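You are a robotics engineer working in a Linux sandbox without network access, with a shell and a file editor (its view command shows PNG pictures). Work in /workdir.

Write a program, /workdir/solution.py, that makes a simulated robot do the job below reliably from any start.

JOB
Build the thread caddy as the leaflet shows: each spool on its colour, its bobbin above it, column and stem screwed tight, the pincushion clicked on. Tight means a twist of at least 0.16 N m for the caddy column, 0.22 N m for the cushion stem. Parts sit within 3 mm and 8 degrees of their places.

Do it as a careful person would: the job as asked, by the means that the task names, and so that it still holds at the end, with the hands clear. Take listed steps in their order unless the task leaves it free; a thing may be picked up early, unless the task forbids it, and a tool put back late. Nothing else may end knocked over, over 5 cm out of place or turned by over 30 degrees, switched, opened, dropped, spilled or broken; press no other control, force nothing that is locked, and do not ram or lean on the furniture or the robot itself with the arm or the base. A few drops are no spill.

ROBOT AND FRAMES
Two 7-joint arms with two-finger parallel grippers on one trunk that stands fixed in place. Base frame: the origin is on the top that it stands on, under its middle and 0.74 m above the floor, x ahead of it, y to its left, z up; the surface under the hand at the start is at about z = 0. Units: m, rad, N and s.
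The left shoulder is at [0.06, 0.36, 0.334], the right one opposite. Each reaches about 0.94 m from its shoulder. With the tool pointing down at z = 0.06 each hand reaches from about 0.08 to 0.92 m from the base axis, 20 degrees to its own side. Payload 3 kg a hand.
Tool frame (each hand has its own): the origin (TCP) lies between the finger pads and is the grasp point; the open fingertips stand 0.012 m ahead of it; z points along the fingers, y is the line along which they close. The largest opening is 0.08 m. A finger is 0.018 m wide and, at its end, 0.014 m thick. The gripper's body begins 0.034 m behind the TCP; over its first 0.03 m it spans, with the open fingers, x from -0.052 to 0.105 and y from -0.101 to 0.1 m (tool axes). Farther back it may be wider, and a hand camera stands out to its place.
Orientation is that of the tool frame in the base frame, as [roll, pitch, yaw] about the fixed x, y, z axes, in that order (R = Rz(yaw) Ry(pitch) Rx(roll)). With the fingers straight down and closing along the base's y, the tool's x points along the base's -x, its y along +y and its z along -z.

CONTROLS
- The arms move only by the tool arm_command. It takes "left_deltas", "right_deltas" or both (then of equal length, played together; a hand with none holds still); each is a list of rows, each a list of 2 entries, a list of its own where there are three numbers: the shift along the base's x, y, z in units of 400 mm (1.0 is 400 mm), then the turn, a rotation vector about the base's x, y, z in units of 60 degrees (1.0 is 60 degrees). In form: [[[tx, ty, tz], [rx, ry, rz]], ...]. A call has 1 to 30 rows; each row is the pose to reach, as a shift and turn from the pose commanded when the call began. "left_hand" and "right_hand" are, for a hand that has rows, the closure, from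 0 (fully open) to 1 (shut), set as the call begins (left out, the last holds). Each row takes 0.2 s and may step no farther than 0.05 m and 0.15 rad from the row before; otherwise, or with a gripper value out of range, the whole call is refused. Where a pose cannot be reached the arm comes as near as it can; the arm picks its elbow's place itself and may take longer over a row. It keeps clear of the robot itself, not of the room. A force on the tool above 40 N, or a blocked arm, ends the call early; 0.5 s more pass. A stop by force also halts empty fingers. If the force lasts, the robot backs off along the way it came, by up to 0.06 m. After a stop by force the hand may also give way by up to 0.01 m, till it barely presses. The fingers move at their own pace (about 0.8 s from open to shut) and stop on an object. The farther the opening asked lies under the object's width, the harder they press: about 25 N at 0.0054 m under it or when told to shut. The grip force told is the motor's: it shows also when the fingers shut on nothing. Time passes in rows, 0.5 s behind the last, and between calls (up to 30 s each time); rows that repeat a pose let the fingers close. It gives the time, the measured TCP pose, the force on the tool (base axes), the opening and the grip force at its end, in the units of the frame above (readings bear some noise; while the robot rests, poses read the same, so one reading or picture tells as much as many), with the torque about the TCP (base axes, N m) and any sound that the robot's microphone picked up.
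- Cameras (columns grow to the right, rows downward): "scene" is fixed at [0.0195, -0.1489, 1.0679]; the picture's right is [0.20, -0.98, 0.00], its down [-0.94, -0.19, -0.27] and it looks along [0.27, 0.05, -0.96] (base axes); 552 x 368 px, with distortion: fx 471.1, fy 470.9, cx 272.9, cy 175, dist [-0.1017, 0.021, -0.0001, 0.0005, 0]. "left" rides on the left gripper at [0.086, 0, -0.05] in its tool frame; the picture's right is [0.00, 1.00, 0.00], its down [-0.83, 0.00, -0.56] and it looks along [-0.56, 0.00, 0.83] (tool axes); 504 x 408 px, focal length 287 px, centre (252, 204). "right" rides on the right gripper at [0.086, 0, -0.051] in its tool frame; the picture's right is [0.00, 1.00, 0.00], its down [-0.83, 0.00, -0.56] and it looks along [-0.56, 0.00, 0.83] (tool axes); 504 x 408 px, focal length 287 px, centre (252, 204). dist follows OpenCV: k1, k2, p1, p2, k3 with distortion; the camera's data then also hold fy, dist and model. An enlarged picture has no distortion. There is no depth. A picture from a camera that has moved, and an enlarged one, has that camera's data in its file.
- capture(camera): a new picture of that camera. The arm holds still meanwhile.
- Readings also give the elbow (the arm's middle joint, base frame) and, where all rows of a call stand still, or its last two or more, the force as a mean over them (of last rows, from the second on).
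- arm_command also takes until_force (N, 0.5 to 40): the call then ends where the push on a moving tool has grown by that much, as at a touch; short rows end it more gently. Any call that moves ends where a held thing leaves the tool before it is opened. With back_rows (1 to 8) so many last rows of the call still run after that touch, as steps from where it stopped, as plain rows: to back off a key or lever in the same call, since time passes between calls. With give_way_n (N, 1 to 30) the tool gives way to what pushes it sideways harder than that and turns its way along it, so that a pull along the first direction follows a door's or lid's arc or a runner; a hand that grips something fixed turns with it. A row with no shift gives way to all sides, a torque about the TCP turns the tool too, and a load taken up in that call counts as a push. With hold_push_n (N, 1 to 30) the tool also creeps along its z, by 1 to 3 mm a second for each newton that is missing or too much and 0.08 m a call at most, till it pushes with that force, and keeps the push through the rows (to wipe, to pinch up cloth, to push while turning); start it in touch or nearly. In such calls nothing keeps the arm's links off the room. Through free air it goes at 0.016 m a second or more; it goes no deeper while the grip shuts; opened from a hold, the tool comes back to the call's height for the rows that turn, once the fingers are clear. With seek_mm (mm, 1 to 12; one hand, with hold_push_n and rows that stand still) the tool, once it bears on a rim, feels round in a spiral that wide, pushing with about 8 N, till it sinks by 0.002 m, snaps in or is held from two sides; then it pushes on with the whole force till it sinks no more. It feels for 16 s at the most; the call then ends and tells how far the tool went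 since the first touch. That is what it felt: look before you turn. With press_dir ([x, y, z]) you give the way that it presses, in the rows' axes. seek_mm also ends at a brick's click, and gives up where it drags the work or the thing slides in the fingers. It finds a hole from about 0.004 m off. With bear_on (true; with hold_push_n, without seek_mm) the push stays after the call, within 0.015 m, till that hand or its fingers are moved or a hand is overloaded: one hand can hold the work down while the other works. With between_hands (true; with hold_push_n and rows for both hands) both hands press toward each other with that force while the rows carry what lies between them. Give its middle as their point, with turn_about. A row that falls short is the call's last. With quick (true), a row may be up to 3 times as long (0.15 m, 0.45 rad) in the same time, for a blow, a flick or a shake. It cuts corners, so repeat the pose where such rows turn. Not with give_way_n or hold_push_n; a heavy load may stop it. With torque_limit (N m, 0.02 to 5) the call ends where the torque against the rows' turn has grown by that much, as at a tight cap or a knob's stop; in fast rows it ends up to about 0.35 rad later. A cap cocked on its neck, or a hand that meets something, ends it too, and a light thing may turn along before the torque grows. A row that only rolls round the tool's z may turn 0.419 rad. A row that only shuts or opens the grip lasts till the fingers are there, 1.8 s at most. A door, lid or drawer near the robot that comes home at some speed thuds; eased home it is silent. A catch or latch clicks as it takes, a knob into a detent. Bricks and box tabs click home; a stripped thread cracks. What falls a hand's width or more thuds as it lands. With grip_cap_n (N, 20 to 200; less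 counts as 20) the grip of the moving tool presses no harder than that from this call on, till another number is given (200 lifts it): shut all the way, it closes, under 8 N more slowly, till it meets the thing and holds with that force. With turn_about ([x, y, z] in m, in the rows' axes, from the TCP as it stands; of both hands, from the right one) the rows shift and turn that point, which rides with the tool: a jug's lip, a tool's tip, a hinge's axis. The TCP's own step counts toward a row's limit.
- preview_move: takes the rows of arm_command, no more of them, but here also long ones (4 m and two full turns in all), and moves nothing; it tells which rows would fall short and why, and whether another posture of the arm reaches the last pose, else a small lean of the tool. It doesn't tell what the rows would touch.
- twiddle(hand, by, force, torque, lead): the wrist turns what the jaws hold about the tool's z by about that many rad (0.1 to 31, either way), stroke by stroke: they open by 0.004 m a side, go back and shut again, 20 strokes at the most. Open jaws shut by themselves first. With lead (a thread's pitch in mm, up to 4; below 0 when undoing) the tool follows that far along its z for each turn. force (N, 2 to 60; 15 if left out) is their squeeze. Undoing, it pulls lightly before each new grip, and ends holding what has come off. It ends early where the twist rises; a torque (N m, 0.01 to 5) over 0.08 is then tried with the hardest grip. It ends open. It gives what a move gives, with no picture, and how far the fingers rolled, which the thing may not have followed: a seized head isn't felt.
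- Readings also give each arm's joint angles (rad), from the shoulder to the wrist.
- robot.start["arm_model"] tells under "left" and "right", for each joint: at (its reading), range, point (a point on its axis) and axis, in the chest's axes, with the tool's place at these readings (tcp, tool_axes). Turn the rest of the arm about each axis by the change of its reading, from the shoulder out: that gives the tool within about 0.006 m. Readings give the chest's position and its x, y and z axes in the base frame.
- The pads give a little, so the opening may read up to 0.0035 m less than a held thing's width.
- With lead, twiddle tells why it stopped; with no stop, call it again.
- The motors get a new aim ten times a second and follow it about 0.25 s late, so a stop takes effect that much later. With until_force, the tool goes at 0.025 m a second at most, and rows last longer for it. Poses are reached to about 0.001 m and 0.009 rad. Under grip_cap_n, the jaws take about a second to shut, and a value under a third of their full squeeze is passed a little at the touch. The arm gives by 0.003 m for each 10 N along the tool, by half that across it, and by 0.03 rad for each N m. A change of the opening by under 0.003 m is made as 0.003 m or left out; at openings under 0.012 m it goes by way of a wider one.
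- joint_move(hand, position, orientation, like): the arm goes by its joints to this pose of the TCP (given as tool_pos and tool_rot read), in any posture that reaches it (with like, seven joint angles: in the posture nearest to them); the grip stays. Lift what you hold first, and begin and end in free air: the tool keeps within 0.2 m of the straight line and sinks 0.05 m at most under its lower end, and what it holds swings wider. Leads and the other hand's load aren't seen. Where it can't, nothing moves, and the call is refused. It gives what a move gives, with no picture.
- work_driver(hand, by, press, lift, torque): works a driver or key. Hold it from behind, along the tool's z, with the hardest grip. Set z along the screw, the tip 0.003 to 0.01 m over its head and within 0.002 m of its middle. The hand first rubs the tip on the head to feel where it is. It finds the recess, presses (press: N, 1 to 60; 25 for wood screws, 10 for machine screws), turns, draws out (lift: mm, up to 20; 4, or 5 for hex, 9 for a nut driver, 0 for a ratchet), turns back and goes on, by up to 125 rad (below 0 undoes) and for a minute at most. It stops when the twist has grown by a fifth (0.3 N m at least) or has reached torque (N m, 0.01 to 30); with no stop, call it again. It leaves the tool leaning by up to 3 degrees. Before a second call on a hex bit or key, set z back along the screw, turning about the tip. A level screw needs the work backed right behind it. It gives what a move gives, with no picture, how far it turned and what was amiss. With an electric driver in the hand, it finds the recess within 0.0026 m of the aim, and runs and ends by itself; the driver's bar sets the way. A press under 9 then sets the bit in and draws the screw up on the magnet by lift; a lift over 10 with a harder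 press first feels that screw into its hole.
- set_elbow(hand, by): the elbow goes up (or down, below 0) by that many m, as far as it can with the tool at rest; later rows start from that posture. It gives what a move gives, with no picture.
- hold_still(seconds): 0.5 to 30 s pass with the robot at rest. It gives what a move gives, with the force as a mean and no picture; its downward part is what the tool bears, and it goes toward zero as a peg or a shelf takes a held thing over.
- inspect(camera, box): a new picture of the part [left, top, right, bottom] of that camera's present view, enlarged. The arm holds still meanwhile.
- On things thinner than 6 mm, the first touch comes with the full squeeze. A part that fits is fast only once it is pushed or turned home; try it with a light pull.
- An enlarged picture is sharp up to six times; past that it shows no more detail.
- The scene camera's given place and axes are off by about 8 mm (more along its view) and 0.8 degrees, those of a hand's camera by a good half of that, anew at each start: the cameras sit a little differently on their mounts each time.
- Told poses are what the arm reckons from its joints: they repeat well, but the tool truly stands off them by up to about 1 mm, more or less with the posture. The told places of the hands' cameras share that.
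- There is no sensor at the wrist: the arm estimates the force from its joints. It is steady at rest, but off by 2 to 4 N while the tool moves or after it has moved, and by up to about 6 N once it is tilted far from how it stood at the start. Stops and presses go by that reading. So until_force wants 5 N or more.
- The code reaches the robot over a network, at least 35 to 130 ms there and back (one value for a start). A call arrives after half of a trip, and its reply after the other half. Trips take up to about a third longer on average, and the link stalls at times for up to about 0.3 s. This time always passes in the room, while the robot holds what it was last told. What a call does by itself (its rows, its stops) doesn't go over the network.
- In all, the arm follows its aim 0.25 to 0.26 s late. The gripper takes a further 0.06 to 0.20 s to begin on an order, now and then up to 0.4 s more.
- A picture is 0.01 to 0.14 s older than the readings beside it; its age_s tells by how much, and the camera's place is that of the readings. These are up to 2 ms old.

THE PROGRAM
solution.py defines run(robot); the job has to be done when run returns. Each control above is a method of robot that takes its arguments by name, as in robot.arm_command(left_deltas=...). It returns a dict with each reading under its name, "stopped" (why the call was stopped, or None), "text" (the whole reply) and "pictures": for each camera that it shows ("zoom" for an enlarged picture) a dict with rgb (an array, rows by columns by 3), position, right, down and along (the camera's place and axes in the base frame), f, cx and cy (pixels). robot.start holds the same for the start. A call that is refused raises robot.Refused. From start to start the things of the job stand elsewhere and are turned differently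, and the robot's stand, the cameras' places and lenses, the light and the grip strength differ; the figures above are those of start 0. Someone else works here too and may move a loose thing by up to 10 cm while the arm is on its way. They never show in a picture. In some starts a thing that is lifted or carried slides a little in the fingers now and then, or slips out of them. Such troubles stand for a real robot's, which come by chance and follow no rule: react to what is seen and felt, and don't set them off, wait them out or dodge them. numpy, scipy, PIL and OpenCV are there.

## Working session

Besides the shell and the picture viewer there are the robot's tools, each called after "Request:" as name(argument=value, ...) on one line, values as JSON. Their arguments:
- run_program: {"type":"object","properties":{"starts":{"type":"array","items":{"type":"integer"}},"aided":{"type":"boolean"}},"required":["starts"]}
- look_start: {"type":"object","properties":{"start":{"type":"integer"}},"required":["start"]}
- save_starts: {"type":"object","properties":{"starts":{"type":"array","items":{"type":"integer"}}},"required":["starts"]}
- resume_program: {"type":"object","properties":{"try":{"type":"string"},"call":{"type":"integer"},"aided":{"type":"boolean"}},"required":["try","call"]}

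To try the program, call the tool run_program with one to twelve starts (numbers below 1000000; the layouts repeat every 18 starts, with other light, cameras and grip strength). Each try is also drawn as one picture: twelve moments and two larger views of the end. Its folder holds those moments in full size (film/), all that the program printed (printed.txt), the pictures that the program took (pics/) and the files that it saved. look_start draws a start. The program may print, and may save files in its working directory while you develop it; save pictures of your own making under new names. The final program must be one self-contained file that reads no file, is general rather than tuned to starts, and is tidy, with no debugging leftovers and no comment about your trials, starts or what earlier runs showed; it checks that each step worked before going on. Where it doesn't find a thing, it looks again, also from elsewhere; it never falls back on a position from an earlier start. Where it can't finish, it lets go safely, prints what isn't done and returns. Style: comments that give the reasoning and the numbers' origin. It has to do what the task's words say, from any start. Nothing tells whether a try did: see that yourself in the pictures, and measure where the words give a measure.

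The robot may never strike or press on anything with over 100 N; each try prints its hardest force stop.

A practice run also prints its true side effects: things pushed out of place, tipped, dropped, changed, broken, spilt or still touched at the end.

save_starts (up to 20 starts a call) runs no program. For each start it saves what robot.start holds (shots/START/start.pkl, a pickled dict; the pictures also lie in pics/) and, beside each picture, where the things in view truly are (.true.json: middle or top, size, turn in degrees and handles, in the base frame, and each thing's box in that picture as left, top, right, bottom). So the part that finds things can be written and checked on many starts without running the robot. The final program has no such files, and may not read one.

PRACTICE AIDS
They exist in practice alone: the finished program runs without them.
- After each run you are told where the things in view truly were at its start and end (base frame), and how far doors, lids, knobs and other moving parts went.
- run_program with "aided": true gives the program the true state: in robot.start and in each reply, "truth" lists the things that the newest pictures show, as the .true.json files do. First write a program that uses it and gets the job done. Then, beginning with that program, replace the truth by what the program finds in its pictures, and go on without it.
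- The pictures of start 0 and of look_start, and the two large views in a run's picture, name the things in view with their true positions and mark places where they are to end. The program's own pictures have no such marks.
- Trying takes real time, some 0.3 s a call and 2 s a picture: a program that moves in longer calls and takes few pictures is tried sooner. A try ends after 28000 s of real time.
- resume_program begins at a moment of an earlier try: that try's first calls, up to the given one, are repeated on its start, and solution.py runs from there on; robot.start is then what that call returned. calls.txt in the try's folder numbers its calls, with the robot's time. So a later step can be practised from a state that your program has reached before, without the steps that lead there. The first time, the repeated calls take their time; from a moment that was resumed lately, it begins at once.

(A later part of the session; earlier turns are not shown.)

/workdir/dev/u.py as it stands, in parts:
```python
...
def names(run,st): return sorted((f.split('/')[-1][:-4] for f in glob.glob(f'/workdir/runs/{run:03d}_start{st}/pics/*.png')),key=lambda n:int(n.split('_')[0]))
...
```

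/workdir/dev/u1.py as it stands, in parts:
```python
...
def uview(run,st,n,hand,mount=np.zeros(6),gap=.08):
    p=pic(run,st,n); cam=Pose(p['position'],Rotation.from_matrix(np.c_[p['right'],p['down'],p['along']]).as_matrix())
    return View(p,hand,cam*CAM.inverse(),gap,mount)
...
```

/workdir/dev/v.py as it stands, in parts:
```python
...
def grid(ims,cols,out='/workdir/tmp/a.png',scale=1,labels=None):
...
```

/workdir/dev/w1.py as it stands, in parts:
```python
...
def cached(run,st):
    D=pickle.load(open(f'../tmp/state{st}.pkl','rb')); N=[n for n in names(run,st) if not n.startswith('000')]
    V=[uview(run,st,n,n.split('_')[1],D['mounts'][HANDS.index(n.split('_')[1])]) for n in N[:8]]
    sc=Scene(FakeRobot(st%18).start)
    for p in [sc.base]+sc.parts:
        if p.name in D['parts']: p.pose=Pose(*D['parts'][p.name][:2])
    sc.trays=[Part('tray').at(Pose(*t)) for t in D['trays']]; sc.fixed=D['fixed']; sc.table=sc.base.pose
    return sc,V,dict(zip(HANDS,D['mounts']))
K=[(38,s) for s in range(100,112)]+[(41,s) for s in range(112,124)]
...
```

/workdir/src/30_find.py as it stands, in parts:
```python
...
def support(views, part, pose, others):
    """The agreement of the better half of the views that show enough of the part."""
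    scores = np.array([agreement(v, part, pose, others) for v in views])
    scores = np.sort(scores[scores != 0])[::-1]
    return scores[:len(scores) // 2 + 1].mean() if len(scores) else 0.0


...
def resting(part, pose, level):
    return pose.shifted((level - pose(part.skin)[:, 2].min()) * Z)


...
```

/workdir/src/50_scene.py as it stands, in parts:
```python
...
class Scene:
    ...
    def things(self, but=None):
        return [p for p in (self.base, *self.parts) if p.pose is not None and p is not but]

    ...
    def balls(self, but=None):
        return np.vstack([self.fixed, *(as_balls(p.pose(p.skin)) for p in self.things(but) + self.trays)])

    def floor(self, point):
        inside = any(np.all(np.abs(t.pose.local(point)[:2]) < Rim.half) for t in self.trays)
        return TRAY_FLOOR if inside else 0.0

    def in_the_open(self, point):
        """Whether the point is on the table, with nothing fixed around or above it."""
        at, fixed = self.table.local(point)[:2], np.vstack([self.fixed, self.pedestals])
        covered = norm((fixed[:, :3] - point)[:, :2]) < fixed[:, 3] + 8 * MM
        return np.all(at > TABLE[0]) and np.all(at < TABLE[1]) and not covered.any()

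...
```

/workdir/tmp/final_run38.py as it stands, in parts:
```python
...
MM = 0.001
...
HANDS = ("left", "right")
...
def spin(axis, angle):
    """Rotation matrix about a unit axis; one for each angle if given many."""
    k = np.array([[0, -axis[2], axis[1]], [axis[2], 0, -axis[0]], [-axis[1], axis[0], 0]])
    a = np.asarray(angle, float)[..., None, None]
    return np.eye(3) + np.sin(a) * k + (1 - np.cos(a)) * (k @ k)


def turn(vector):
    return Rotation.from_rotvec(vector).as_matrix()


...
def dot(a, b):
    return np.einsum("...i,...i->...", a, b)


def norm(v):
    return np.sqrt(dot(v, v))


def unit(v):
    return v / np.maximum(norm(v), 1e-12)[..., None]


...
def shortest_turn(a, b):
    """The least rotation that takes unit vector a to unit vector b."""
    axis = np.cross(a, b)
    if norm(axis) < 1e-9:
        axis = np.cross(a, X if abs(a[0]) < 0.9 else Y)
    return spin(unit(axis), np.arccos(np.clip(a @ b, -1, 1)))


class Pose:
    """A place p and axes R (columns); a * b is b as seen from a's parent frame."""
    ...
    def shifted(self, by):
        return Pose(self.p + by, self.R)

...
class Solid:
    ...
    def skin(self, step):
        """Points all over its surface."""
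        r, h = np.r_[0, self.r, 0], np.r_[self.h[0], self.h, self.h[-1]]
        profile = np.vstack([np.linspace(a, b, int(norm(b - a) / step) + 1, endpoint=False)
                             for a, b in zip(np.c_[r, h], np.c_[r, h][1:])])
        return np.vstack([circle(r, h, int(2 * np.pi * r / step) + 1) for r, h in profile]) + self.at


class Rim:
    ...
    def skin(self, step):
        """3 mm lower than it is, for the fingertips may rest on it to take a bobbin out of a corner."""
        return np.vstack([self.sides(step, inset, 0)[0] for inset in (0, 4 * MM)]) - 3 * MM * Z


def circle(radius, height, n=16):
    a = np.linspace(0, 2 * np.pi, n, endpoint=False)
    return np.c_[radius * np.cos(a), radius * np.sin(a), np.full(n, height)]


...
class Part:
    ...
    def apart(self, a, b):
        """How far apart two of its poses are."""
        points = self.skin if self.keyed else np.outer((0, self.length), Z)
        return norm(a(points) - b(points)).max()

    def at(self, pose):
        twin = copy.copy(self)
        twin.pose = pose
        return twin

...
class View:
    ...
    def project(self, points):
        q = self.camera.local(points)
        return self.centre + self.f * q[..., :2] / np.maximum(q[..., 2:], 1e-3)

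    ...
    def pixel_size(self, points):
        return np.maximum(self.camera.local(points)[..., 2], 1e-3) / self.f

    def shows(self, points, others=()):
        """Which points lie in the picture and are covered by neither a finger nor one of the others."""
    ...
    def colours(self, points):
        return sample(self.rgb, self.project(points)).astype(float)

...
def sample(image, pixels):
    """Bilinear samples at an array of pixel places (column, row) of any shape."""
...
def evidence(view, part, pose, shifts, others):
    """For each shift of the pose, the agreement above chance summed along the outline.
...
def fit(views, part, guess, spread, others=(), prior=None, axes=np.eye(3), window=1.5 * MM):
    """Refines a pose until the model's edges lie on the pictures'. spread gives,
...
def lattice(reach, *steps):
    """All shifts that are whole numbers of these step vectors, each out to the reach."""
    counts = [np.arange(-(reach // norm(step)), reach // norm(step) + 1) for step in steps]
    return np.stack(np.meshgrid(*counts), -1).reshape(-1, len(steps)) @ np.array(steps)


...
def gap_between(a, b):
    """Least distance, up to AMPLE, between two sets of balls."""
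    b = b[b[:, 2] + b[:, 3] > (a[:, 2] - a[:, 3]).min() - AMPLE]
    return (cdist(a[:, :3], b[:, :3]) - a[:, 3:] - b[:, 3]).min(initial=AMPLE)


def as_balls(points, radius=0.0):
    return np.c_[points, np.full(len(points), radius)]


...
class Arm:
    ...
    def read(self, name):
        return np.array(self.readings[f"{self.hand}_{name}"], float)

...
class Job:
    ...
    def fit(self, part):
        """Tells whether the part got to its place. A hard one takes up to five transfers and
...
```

View /workdir/tmp/a.png

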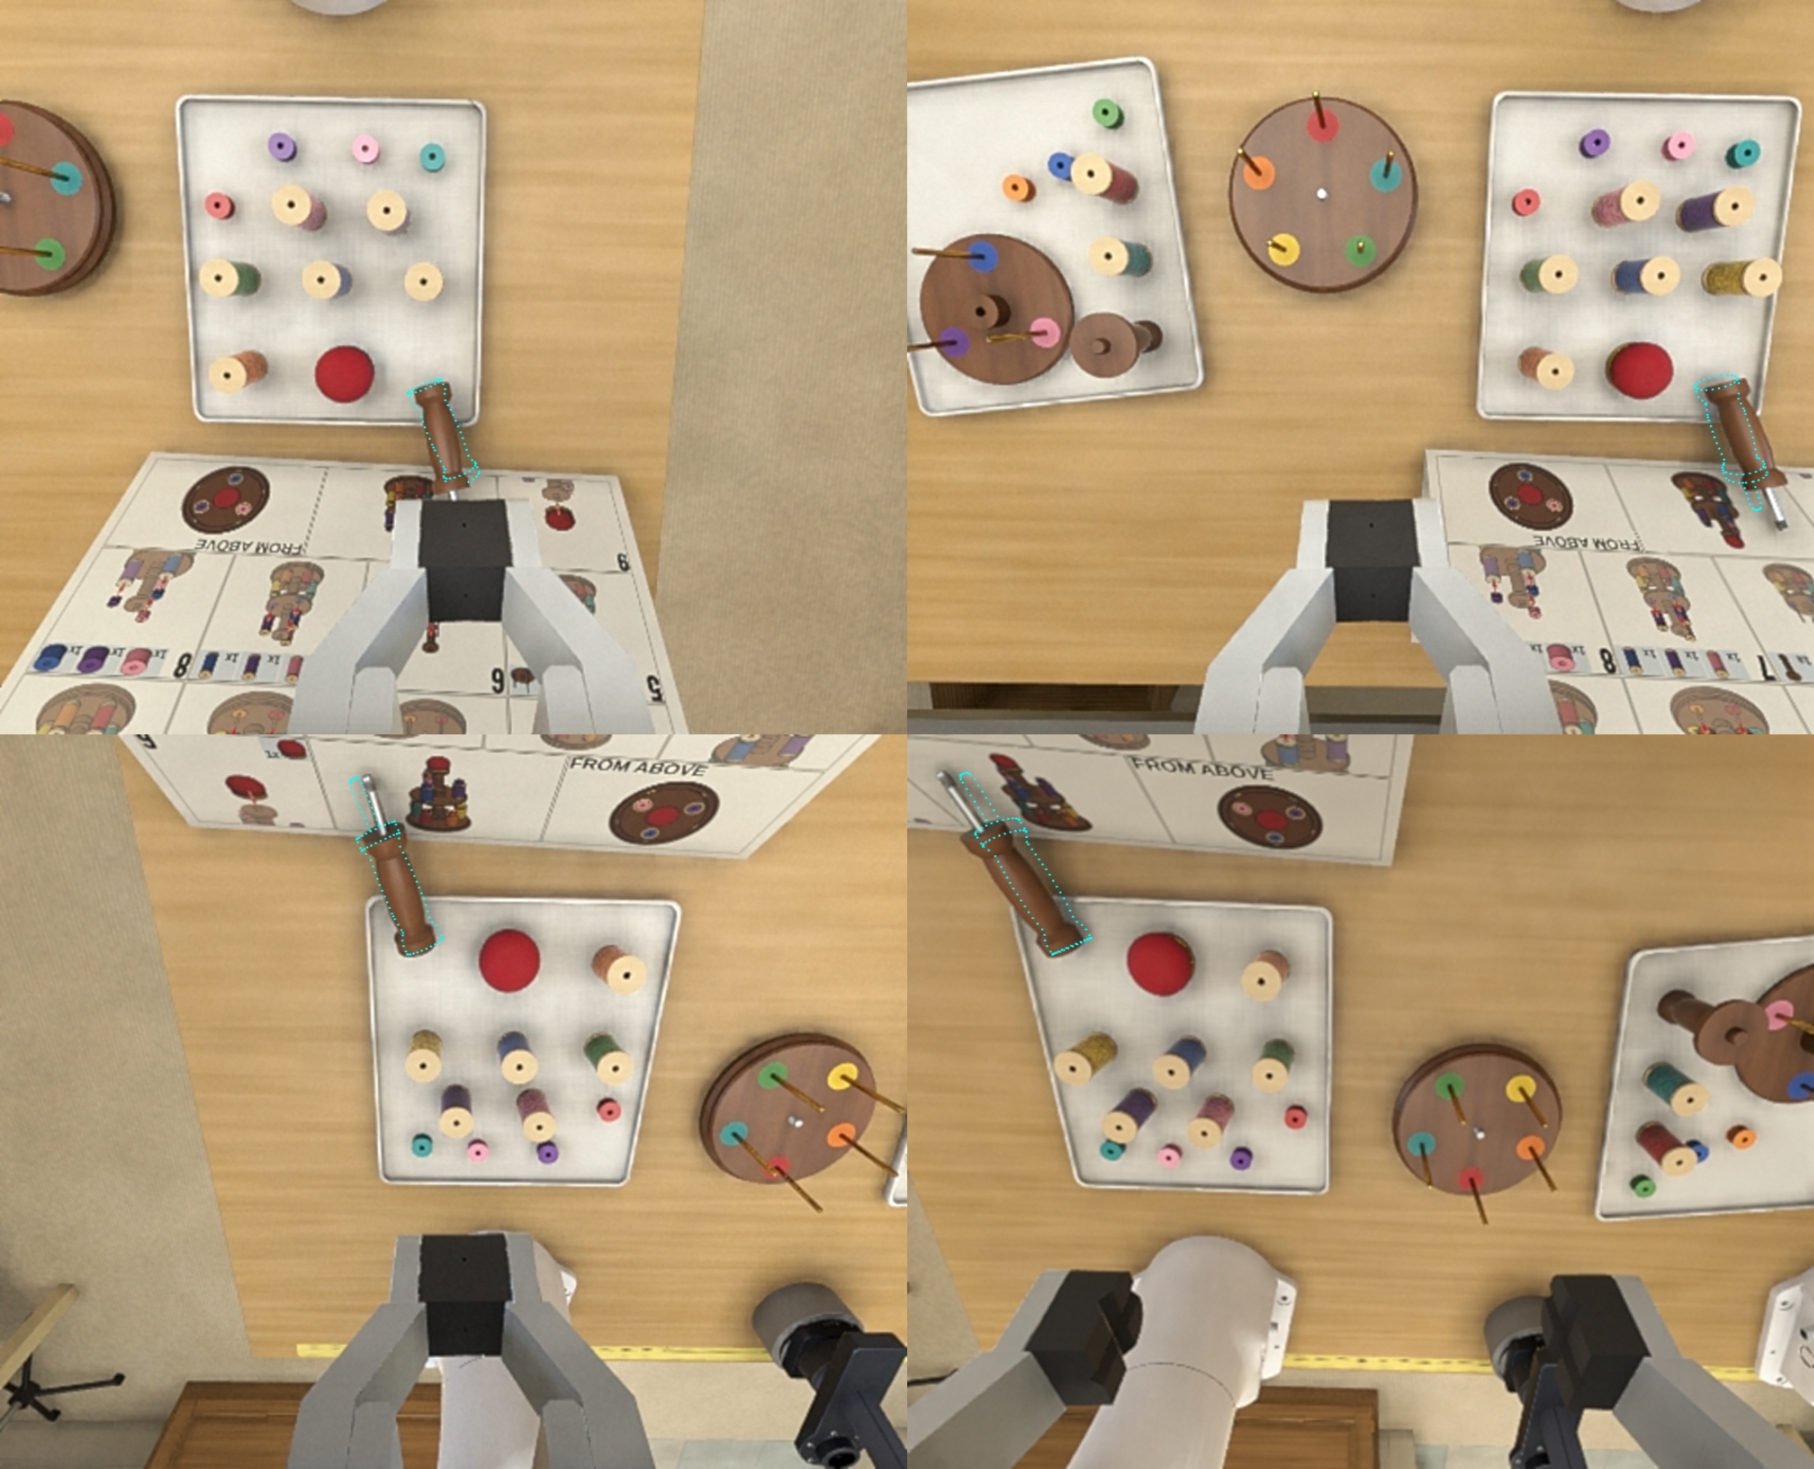

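```bash
cd /workdir/dev; cat > l2.py <<'E'
from w1 import *
import time
P=dict(k=45,cap=.5,blur=5,n=4,keep=150,stage2=0)
def leaning(views, part, places, others, possible):
    def darkness(points):
        return sum(sample(shade, view.project(points)) * view.shows(points) for view, shade in zip(views, shades))
    shades = []
    for view in views:
        shade = np.minimum(cv2.morphologyEx(view.log[..., 1], cv2.MORPH_BLACKHAT, np.ones((P['k'],)*2)), P['cap']) - P['cap']/2
        for other in others:
            cv2.fillConvexPoly(shade, cv2.convexHull(view.project(other.pose(other.skin)).astype(np.int32)), 0)
        shades.append(cv2.GaussianBlur(shade, (0, 0), P['blur']))
    ends = np.array(list(itertools.islice(filter(possible, places[np.argsort(-darkness(places))]), P['keep'])))
    axes = np.array([spin(Z, yaw) @ spin(Y, lean) for yaw in np.radians(np.arange(0,360,7.5)) for lean in np.radians(np.arange(30, 91, 7.5))])
    wood = part.face
    score = darkness(ends[:, None, None] + axes[:, None, :, 2] * np.linspace(0, wood - 0.012, 6)[:, None]).mean(-1)
    out = []
    for i in np.argsort(-score.max(1)):
        pose = Pose(ends[i], axes[score[i].argmax()]) * Pose(-0.006 * Z)
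        if all(norm(pose(wood/2*Z) - p(wood/2*Z)) > 0.06 for _,p in out): out.append((score[i].max(),pose))
    found=[]
    for s,pose in out[:P['n']]:
        showing = [v for v in views if v.shows(pose(part.middle)[None])[0]]
        near = [o for o in others if norm(o.pose.p - pose.p) < 0.2]
        for p in (pose, pose * Pose(wood * Z, spin(X, np.pi))):
            q=p
            for w in (5,3): q = fit(showing, part, q, [5 * MM] * 3 + [0.15] * 3, near, window=w * MM)
            found.append((support(showing, part, q, near), q, s, p))
    return found
def places(sc): return sc.table(lattice(0.7, 4*MM*X, 4*MM*Y)+0.02*Z)
def paint(v,part,pose,others,wood):
    pts=part.solids[0].skin(0.35*v.pixel_size(pose.p) if False else .4*MM); w=pose(pts); n=unit(pts*[1,1,0])@pose.R.T
    cap=np.min(np.abs(pts[:,2:]-np.array([0,part.face])),1)<1e-5; n[cap]=np.sign(pts[cap,2:]-.01)*pose.axis
    f=dot(n,v.eye-w)>0; pts,w,n=pts[f],w[f],n[f]
    s=v.shows(w,[o for o in others if norm((o.pose.p-pose(part.middle))[:2])<.1+o.radius])
    if not s.any(): return v
    pts,w,n=pts[s],w[s],n[s]; c=np.where((pts[:,2:]>part.face+1e-4)&(part.kind=='column'),wood[0]*1.3,wood)*(0.65+0.35*n[:,2:])
    o=np.argsort(-norm(w-v.eye)); px=((v.project(w[o])+.5)*2).astype(int)
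    big=cv2.resize(v.rgb,None,fx=2,fy=2,interpolation=cv2.INTER_NEAREST).astype(np.float32); m=np.zeros(big.shape[:2],np.float32); big[px[:,1],px[:,0]]=c[o]; m[px[:,1],px[:,0]]=1
    sm=cv2.GaussianBlur(cv2.resize(big,None,fx=.5,fy=.5,interpolation=cv2.INTER_AREA),(0,0),.7); m=cv2.dilate(cv2.resize(m,None,fx=.5,fy=.5,interpolation=cv2.INTER_AREA),np.ones((3,3)))>0
    v=copy.copy(v); v.rgb=np.where(m[...,None],np.clip(sm+np.random.randn(*sm.shape)*2,0,255),v.rgb).astype(np.uint8)
    v.log=cv2.GaussianBlur(np.log(v.rgb.astype(np.float32)+25),(0,0),1.0); v._field=None; return v
def case(i):
    if i==0:
        sc,V,M=cached(41,116); col=sc.parts[0]; col.pose=None; N=[n for n in names(41,116) if 'zoom' not in n and 70<int(n[:3])<190]
        a=unit(np.array([.055,.013,.025])); return sc,[uview(41,116,n,n.split('_')[1],M[n.split('_')[1]],0 if 'left' in n else .08) for n in N[:8]],col,Pose(np.array([.486,.441,.043])-.061*a,shortest_turn(Z,a))
    rng=np.random.default_rng(i); sc,V,M=cached(*K[i%24]); part=next(p for p in sc.parts if p.kind==('column','stem')[(i+i//24)%2])
    sc.parts.append(part.at(part.pose)); start=part.pose.p; part.pose=None; balls=sc.balls()[len(sc.fixed):]
    while True:
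        R=spin(Z,rng.uniform(0,7))@spin(Y,np.radians(rng.uniform(35,90) if rng.random()<.75 else rng.uniform(90,115)))
        pose=Pose(start+np.r_[rng.normal(0,.04,2),0],R); pose=resting(part,pose,sc.floor(pose.p))
        if gap_between(as_balls(pose(part.skin)),balls)>3*MM and sc.in_the_open(min(pose(np.outer((0,part.face),Z)),key=lambda p:p[2])): break
    wood={h:np.median(np.vstack([v.colours(q[v.shows(q)]) for v in V if v.hand==h for q in [sc.base.pose(circle(.03,.022))]]),0) for h in HANDS}
    return sc,[paint(v,part,pose,sc.things(),wood[v.hand]) for v in V],part,pose
def load(i):
    import os; f=f'../tmp/lean{i}.pkl'
    if not os.path.exists(f): pickle.dump(case(i),open(f,'wb'))
    return pickle.load(open(f,'rb'))
if __name__=='__main__':
    P.update(eval(sys.argv[2]) if len(sys.argv)>2 else {}); ok=0
    for i in eval(sys.argv[1]):
        sc,V,part,true=load(i); t=time.time(); F=leaning(V,part,places(sc),sc.things(),sc.in_the_open)
        s,q,d,p=max(F,key=lambda f:f[0]); j=int(np.argmin([part.apart(f[3],true) for f in F])); ok+=part.apart(q,true)<5*MM
        print(i,part.kind,'lean %3.0f'%np.degrees(true.lean),'best %.2f off %5.1f | rough rank %d dark %.2f off %.1f -> %.1f (%.2f) t %.1f'%(s,part.apart(q,true)*1e3,j//2,F[j][2],part.apart(F[j][3],true)*1e3,part.apart(F[j][1],true)*1e3,F[j][0],time.time()-t),flush=True)
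    print('ok',ok)
E
export OMP_NUM_THREADS=1; (timeout 500 python l2.py "range(0,15)" > ../tmp/o0 2>&1 &  timeout 500 python l2.py "range(15,30)" > ../tmp/o1 2>&1; wait); cat ../tmp/o0 ../tmp/o1
```

```text
0 column lean  66 best 0.25 off 658.1 | rough rank 0 dark 0.86 off 50.3 -> 51.4 (0.20) t 2.8
1 stem lean  94 best 0.46 off  12.3 | rough rank 0 dark 1.19 off 11.6 -> 12.3 (0.46) t 2.9
2 column lean  80 best 0.82 off   1.8 | rough rank 1 dark 0.38 off 16.5 -> 1.8 (0.82) t 2.3
3 stem lean  71 best 0.31 off   5.9 | rough rank 0 dark 1.12 off 8.2 -> 5.9 (0.31) t 2.2
4 column lean  64 best 0.70 off   0.4 | rough rank 0 dark 0.83 off 10.6 -> 0.4 (0.70) t 3.3
5 stem lean 103 best 0.50 off  10.9 | rough rank 0 dark 0.95 off 9.8 -> 10.9 (0.50) t 2.7
6 column lean 101 best 0.80 off   0.2 | rough rank 0 dark 0.41 off 6.9 -> 0.2 (0.80) t 2.5
7 stem lean  36 best 0.24 off  89.7 | rough rank 0 dark 0.95 off 21.7 -> 25.8 (0.12) t 3.5
8 column lean  57 best 0.69 off   0.8 | rough rank 0 dark 1.06 off 7.1 -> 0.8 (0.69) t 2.9
9 stem lean  35 best 0.38 off  10.5 | rough rank 0 dark 1.35 off 13.2 -> 10.5 (0.38) t 2.8
10 column lean 114 best 0.33 off 646.2 | rough rank 0 dark 0.33 off 64.6 -> 65.4 (0.16) t 2.7
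11 stem lean  36 best 0.39 off  87.3 | rough rank 0 dark 1.00 off 10.8 -> 10.9 (0.29) t 2.6
12 column lean  95 best 0.79 off   0.4 | rough rank 1 dark 0.44 off 9.9 -> 0.4 (0.79) t 2.3
13 stem lean  92 best 0.56 off   7.9 | rough rank 0 dark 0.96 off 11.3 -> 7.9 (0.56) t 2.6
14 column lean  94 best 0.58 off 386.1 | rough rank 0 dark 0.42 off 11.6 -> 12.6 (0.35) t 2.5
ok 5
15 stem lean  48 best 0.46 off   8.3 | rough rank 0 dark 1.36 off 9.3 -> 8.3 (0.46) t 2.4
16 column lean  40 best 0.44 off 155.8 | rough rank 1 dark 0.66 off 13.5 -> 11.0 (0.36) t 2.6
17 stem lean  69 best 0.51 off   9.2 | rough rank 0 dark 0.93 off 10.1 -> 9.2 (0.51) t 2.7
18 column lean  50 best 0.25 off 277.0 | rough rank 1 dark 0.47 off 91.7 -> 87.7 (0.19) t 3.0
19 stem lean  58 best 0.34 off  11.5 | rough rank 0 dark 1.19 off 11.5 -> 11.5 (0.34) t 2.6
20 column lean  65 best 0.55 off 155.8 | rough rank 0 dark 0.53 off 6.3 -> 9.8 (0.36) t 2.4
21 stem lean  74 best 0.57 off   9.4 | rough rank 0 dark 0.80 off 17.1 -> 9.4 (0.57) t 2.8
22 column lean  41 best 0.63 off   0.7 | rough rank 1 dark 0.70 off 7.6 -> 0.7 (0.63) t 3.4
23 stem lean  78 best 0.36 off  17.9 | rough rank 0 dark 1.08 off 18.2 -> 17.9 (0.36) t 3.0
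24 stem lean  46 best 0.17 off  87.9 | rough rank 0 dark 1.08 off 21.3 -> 20.1 (0.11) t 2.4
25 column lean  45 best 0.36 off  19.7 | rough rank 0 dark 0.47 off 30.7 -> 19.7 (0.36) t 3.0
26 stem lean 108 best 0.67 off   0.4 | rough rank 0 dark 1.04 off 9.3 -> 0.4 (0.67) t 2.5
27 column lean  42 best 0.63 off 155.9 | rough rank 0 dark 1.04 off 8.5 -> 6.1 (0.46) t 2.8
28 stem lean  64 best 0.16 off  31.3 | rough rank 0 dark 1.23 off 33.2 -> 31.3 (0.16) t 3.2
29 column lean 101 best 0.33 off 1014.9 | rough rank 0 dark 0.34 off 101.3 -> 102.8 (0.00) t 2.4
ok 2
```

```bash
cd /workdir/dev; python - <<'E'
s=open('l2.py').read()
i=s.index("        for p in (pose, pose * Pose(wood"); j=s.index("    return found")
s=s[:i]+'''        middle=pose(wood/2*Z)
        guesses=[resting(part,Pose(middle,pose.R@turn(t)@spin(X,end))*Pose(-wood/2*Z),0.003) for t in lattice(P['ar'],P['a']*X,P['a']*Y) for end in (0,np.pi)]
        shifts=lattice(0.0125,2*MM*X,2*MM*Y)
        merits=np.array([sum(evidence(v,part,g,shifts,near if P['occ'] else ()) for v in showing) for g in guesses])
        i,j=np.unravel_index(merits.argmax(),merits.shape)
        q = fit(showing, part, guesses[i].shifted(shifts[j]), [3 * MM] * 3 + [0.1] * 3, near, window=3 * MM)
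        found.append((support(showing, part, q, near), q, s, pose))
'''+s[j:]
s=s.replace("n=4,keep=150,stage2=0","n=2,keep=150,a=.08,ar=.25,occ=0").replace("j=int(np.argmin([part.apart(f[3],true) for f in F]))","ap=lambda p:min(part.apart(p,true),part.apart(p*Pose(part.face*Z,spin(X,np.pi)),true)); j=int(np.argmin([ap(f[3]) for f in F]))").replace("j//2,F[j][2],part.apart(F[j][3],true)","j,F[j][2],ap(F[j][3])")
s=s.replace("    print('ok',ok)","        if i==0: print([(f[1].p*1000,f[1].axis,f[3].p*1000,f[3].axis) for f in F])\n    print('ok',ok)")
open('l2.py','w').write(s)
E
cat > l3.py <<'E'
from l2 import *
ims=[]
for i in eval(sys.argv[1]):
    sc,V,part,true=load(i); W=[v for v in V if v.shows(true(part.middle)[None])[0]][:4]
    for k in range(4):
        v=W[min(k,len(W)-1)]; c=v.project(true(part.middle)); ims.append(cv2.resize(cv2.getRectSubPix(v.rgb,(160,130),tuple(map(float,c))),None,fx=1.4,fy=1.4))
grid(ims,8,scale=1)
E
export OMP_NUM_THREADS=1; (timeout 500 python l2.py "range(0,15)" > ../tmp/o0 2>&1 &  timeout 500 python l2.py "range(15,30)" > ../tmp/o1 2>&1; wait); cat ../tmp/o0 ../tmp/o1; python l3.py "[2,7,10,14,18,24,25,28,29,23]"
```

```text
0 column lean  66 best 0.46 off  23.9 | rough rank 0 dark 0.86 off 50.3 -> 23.9 (0.46) t 4.1
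[(array([430.82, 428.49,  19.34]), array([0.92, 0.31, 0.23]), array([432.84, 423.17,  20.24]), array([0.92, 0.38, 0.  ])), (array([469.97, 287.09,  16.13]), array([ 0.92, -0.25,  0.3 ]), array([461.23, 274.  ,  17.24]), array([ 0.84, -0.22,  0.5 ]))]
1 stem lean  94 best 0.67 off   1.4 | rough rank 0 dark 1.19 off 11.6 -> 1.4 (0.67) t 3.8
2 column lean  80 best 0.81 off   2.0 | rough rank 1 dark 0.38 off 16.5 -> 2.0 (0.81) t 2.8
3 stem lean  71 best 0.67 off   0.5 | rough rank 0 dark 1.12 off 8.2 -> 0.5 (0.67) t 3.1
4 column lean  64 best 0.70 off   0.4 | rough rank 0 dark 0.83 off 10.6 -> 0.4 (0.70) t 3.5
5 stem lean 103 best 0.66 off   0.5 | rough rank 0 dark 0.95 off 9.8 -> 0.5 (0.66) t 3.9
6 column lean 101 best 0.81 off   0.3 | rough rank 0 dark 0.41 off 6.9 -> 0.3 (0.81) t 3.2
7 stem lean  36 best 0.66 off   0.3 | rough rank 0 dark 0.95 off 21.7 -> 0.3 (0.66) t 4.2
8 column lean  57 best 0.69 off   0.7 | rough rank 0 dark 1.06 off 7.1 -> 0.7 (0.69) t 4.5
9 stem lean  35 best 0.67 off   0.3 | rough rank 0 dark 1.35 off 13.2 -> 0.3 (0.67) t 3.7
10 column lean 114 best 0.34 off 377.1 | rough rank 0 dark 0.33 off 64.6 -> 56.1 (0.22) t 3.3
11 stem lean  36 best 0.64 off   0.3 | rough rank 0 dark 1.00 off 10.8 -> 0.3 (0.64) t 3.6
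12 column lean  95 best 0.79 off   0.7 | rough rank 1 dark 0.44 off 9.9 -> 0.7 (0.79) t 2.7
13 stem lean  92 best 0.69 off   0.8 | rough rank 0 dark 0.96 off 11.3 -> 0.8 (0.69) t 4.0
14 column lean  94 best 0.75 off   0.9 | rough rank 0 dark 0.42 off 11.6 -> 0.9 (0.75) t 2.9
ok 13
15 stem lean  48 best 0.65 off   0.4 | rough rank 0 dark 1.36 off 9.3 -> 0.4 (0.65) t 3.6
16 column lean  40 best 0.65 off   0.5 | rough rank 1 dark 0.66 off 13.5 -> 0.5 (0.65) t 3.6
17 stem lean  69 best 0.64 off   0.5 | rough rank 0 dark 0.93 off 10.1 -> 0.5 (0.64) t 3.2
18 column lean  50 best 0.24 off  96.8 | rough rank 1 dark 0.47 off 91.7 -> 96.8 (0.24) t 3.3
19 stem lean  58 best 0.69 off   0.4 | rough rank 0 dark 1.19 off 11.5 -> 0.4 (0.69) t 3.6
20 column lean  65 best 0.71 off   0.6 | rough rank 0 dark 0.53 off 6.3 -> 0.6 (0.71) t 2.9
21 stem lean  74 best 0.73 off   0.8 | rough rank 0 dark 0.80 off 17.1 -> 0.8 (0.73) t 4.1
22 column lean  41 best 0.64 off   0.6 | rough rank 1 dark 0.70 off 7.6 -> 0.6 (0.64) t 3.9
23 stem lean  78 best 0.58 off   5.0 | rough rank 0 dark 1.08 off 18.2 -> 5.0 (0.58) t 4.2
24 stem lean  46 best 0.63 off   0.3 | rough rank 0 dark 1.08 off 21.3 -> 0.3 (0.63) t 3.3
25 column lean  45 best 0.66 off   1.2 | rough rank 0 dark 0.47 off 30.7 -> 1.2 (0.66) t 3.7
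26 stem lean 108 best 0.67 off   0.6 | rough rank 0 dark 1.04 off 9.3 -> 0.6 (0.67) t 3.5
27 column lean  42 best 0.66 off   0.3 | rough rank 0 dark 1.04 off 8.5 -> 0.3 (0.66) t 4.1
28 stem lean  64 best 0.36 off  16.9 | rough rank 0 dark 1.23 off 33.2 -> 16.9 (0.36) t 4.1
29 column lean 101 best 0.33 off 996.2 | rough rank 0 dark 0.34 off 101.3 -> 194.0 (0.16) t 2.7
ok 12
```

View /workdir/tmp/a.png

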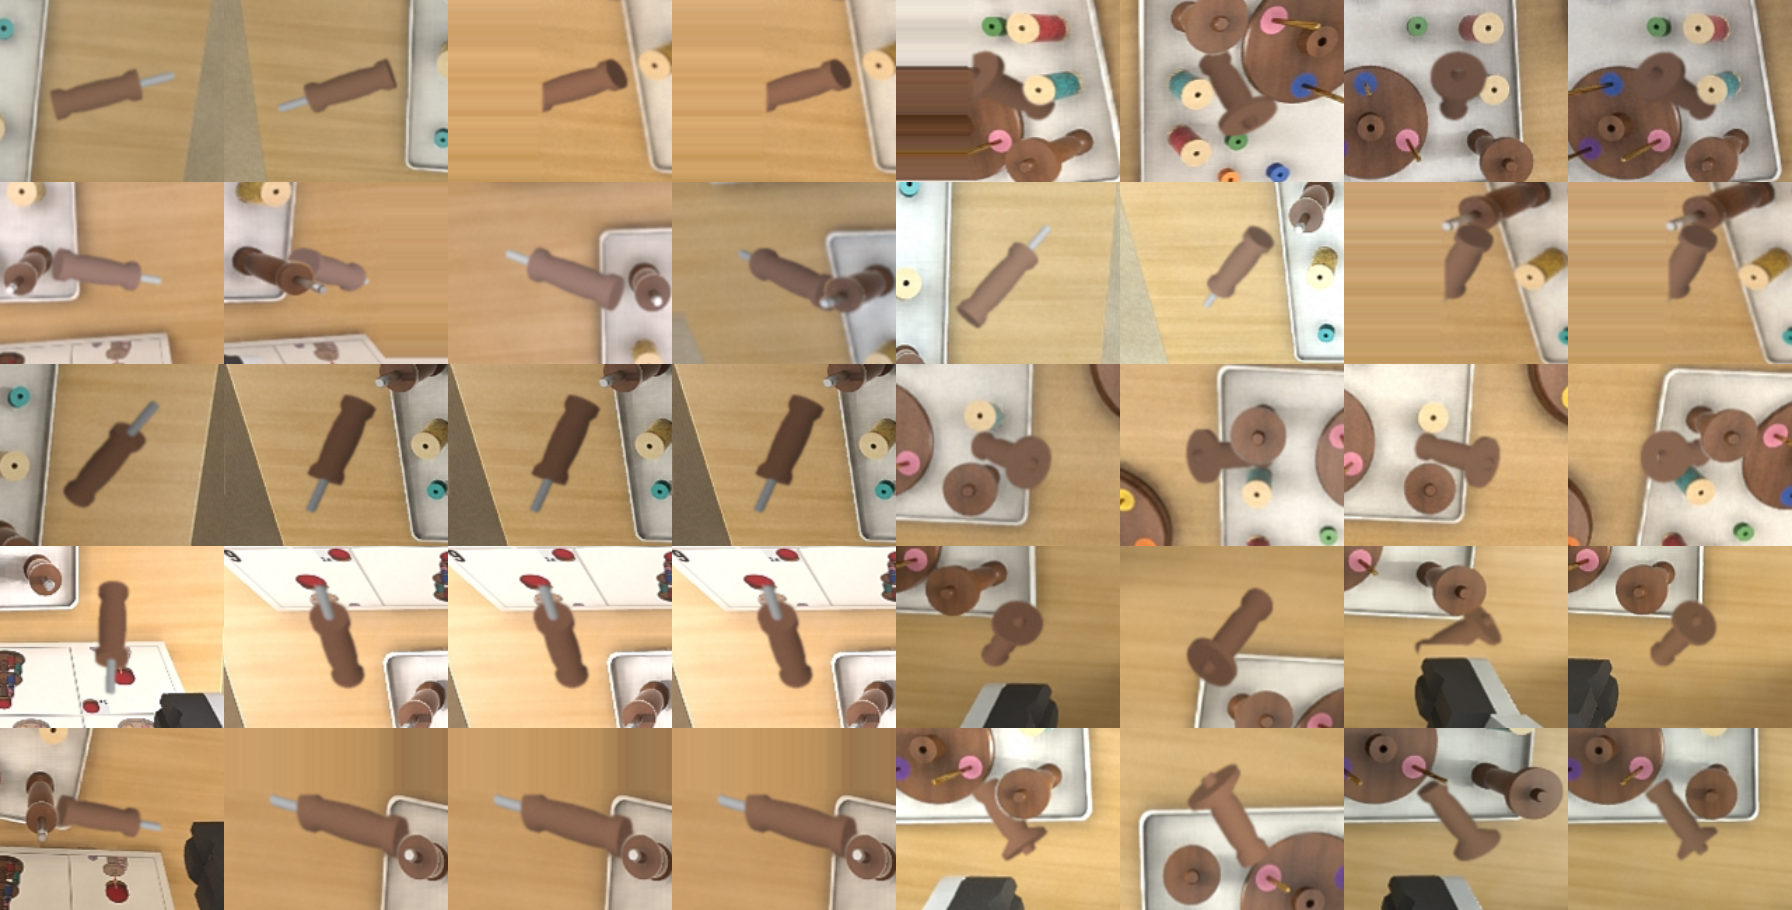

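```bash
cd /workdir/dev; python - <<'E'
s=open('l2.py').read()
i=s.index("        middle=pose(wood/2*Z)"); j=s.index("    return found")
s=s[:i]+'''        q=pose
        for _ in range(P['r']):
            middle=q(wood/2*Z)
            guesses=[resting(part,Pose(middle,q.R@turn(t)@spin(X,end))*Pose(-wood/2*Z),0.003) for t in lattice(P['ar'],P['a']*X,P['a']*Y) for end in (0,np.pi)]
            shifts=lattice(0.0125,2*MM*X,2*MM*Y)
            merits=np.array([sum(evidence(v,part,g,shifts,near if P['occ'] else ()) for v in showing) for g in guesses])
            i,j=np.unravel_index(merits.argmax(),merits.shape)
            q = fit(showing, part, guesses[i].shifted(shifts[j]), [3 * MM] * 3 + [0.1] * 3, near, window=3 * MM)
        found.append((support(showing, part, q, near), q, s, pose))
'''+s[j:]
s=s.replace("occ=0","occ=0,r=2")
open('l2.py','w').write(s)
E
export OMP_NUM_THREADS=1; L="[0,10,18,23,28,29,2,25,7]"; (timeout 500 python l2.py $L "dict(n=3)" > ../tmp/o0 2>&1 &  timeout 500 python l2.py $L "dict(n=3,blur=3,cap=.4,k=61)" > ../tmp/o1 2>&1; wait); cat ../tmp/o0 ../tmp/o1
```

```text
0 column lean  66 best 0.64 off   1.7 | rough rank 0 dark 0.86 off 50.3 -> 1.7 (0.64) t 7.0
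[(array([430.79, 429.03,  17.35]), array([0.89, 0.2 , 0.4 ]), array([432.84, 423.17,  20.24]), array([0.92, 0.38, 0.  ])), (array([463.06, 271.16,  18.3 ]), array([ 0.97, -0.1 ,  0.21]), array([461.23, 274.  ,  17.24]), array([ 0.84, -0.22,  0.5 ])), (array([ 728.41, -160.31,   17.3 ]), array([-0.46,  0.73,  0.51]), array([ 726.65, -148.58,   16.  ]), array([-0.61,  0.35,  0.71]))]
10 column lean 114 best 0.42 off 387.9 | rough rank 0 dark 0.33 off 64.6 -> 178.1 (0.21) t 5.1
18 column lean  50 best 0.36 off  93.6 | rough rank 1 dark 0.47 off 91.7 -> 93.6 (0.36) t 6.4
23 stem lean  78 best 0.67 off   0.7 | rough rank 0 dark 1.08 off 18.2 -> 0.7 (0.67) t 8.7
28 stem lean  64 best 0.66 off   0.4 | rough rank 0 dark 1.23 off 33.2 -> 0.4 (0.66) t 8.4
29 column lean 101 best 0.43 off 190.7 | rough rank 0 dark 0.34 off 101.3 -> 190.7 (0.43) t 3.7
2 column lean  80 best 0.82 off   1.9 | rough rank 1 dark 0.38 off 16.5 -> 1.9 (0.82) t 4.7
25 column lean  45 best 0.66 off   1.2 | rough rank 0 dark 0.47 off 30.7 -> 1.2 (0.66) t 6.1
7 stem lean  36 best 0.65 off   0.3 | rough rank 0 dark 0.95 off 21.7 -> 0.3 (0.65) t 8.8
ok 6
0 column lean  66 best 0.64 off   1.7 | rough rank 1 dark 0.79 off 50.3 -> 1.7 (0.64) t 8.1
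[(array([477.42, 229.06,  16.91]), array([-0.01,  1.  ,  0.09]), array([464.92, 246.71,  20.24]), array([0.13, 0.99, 0.  ])), (array([430.79, 429.03,  17.35]), array([0.89, 0.2 , 0.4 ]), array([432.84, 423.17,  20.24]), array([0.92, 0.38, 0.  ])), (array([488.95, 400.27,  25.32]), array([-0.19, -0.98, -0.08]), array([469.93, 414.61,  20.24]), array([-0., -1.,  0.]))]
10 column lean 114 best 0.69 off   0.6 | rough rank 2 dark 0.59 off 35.0 -> 0.6 (0.69) t 8.5
18 column lean  50 best 0.29 off 324.3 | rough rank 2 dark 0.78 off 336.8 -> 371.5 (0.17) t 9.1
23 stem lean  78 best 0.66 off   0.7 | rough rank 0 dark 1.11 off 18.7 -> 0.7 (0.66) t 9.3
28 stem lean  64 best 0.65 off   0.3 | rough rank 0 dark 1.15 off 32.9 -> 0.3 (0.65) t 9.8
29 column lean 101 best 0.33 off 274.4 | rough rank 2 dark 0.43 off 110.7 -> 187.6 (0.16) t 6.3
2 column lean  80 best 0.82 off   2.0 | rough rank 0 dark 0.56 off 19.8 -> 2.0 (0.82) t 7.8
25 column lean  45 best 0.15 off 827.6 | rough rank 2 dark 0.71 off 317.8 -> 333.6 (0.13) t 9.5
7 stem lean  36 best 0.66 off   0.3 | rough rank 2 dark 0.93 off 29.4 -> 0.3 (0.66) t 9.0
ok 6
```

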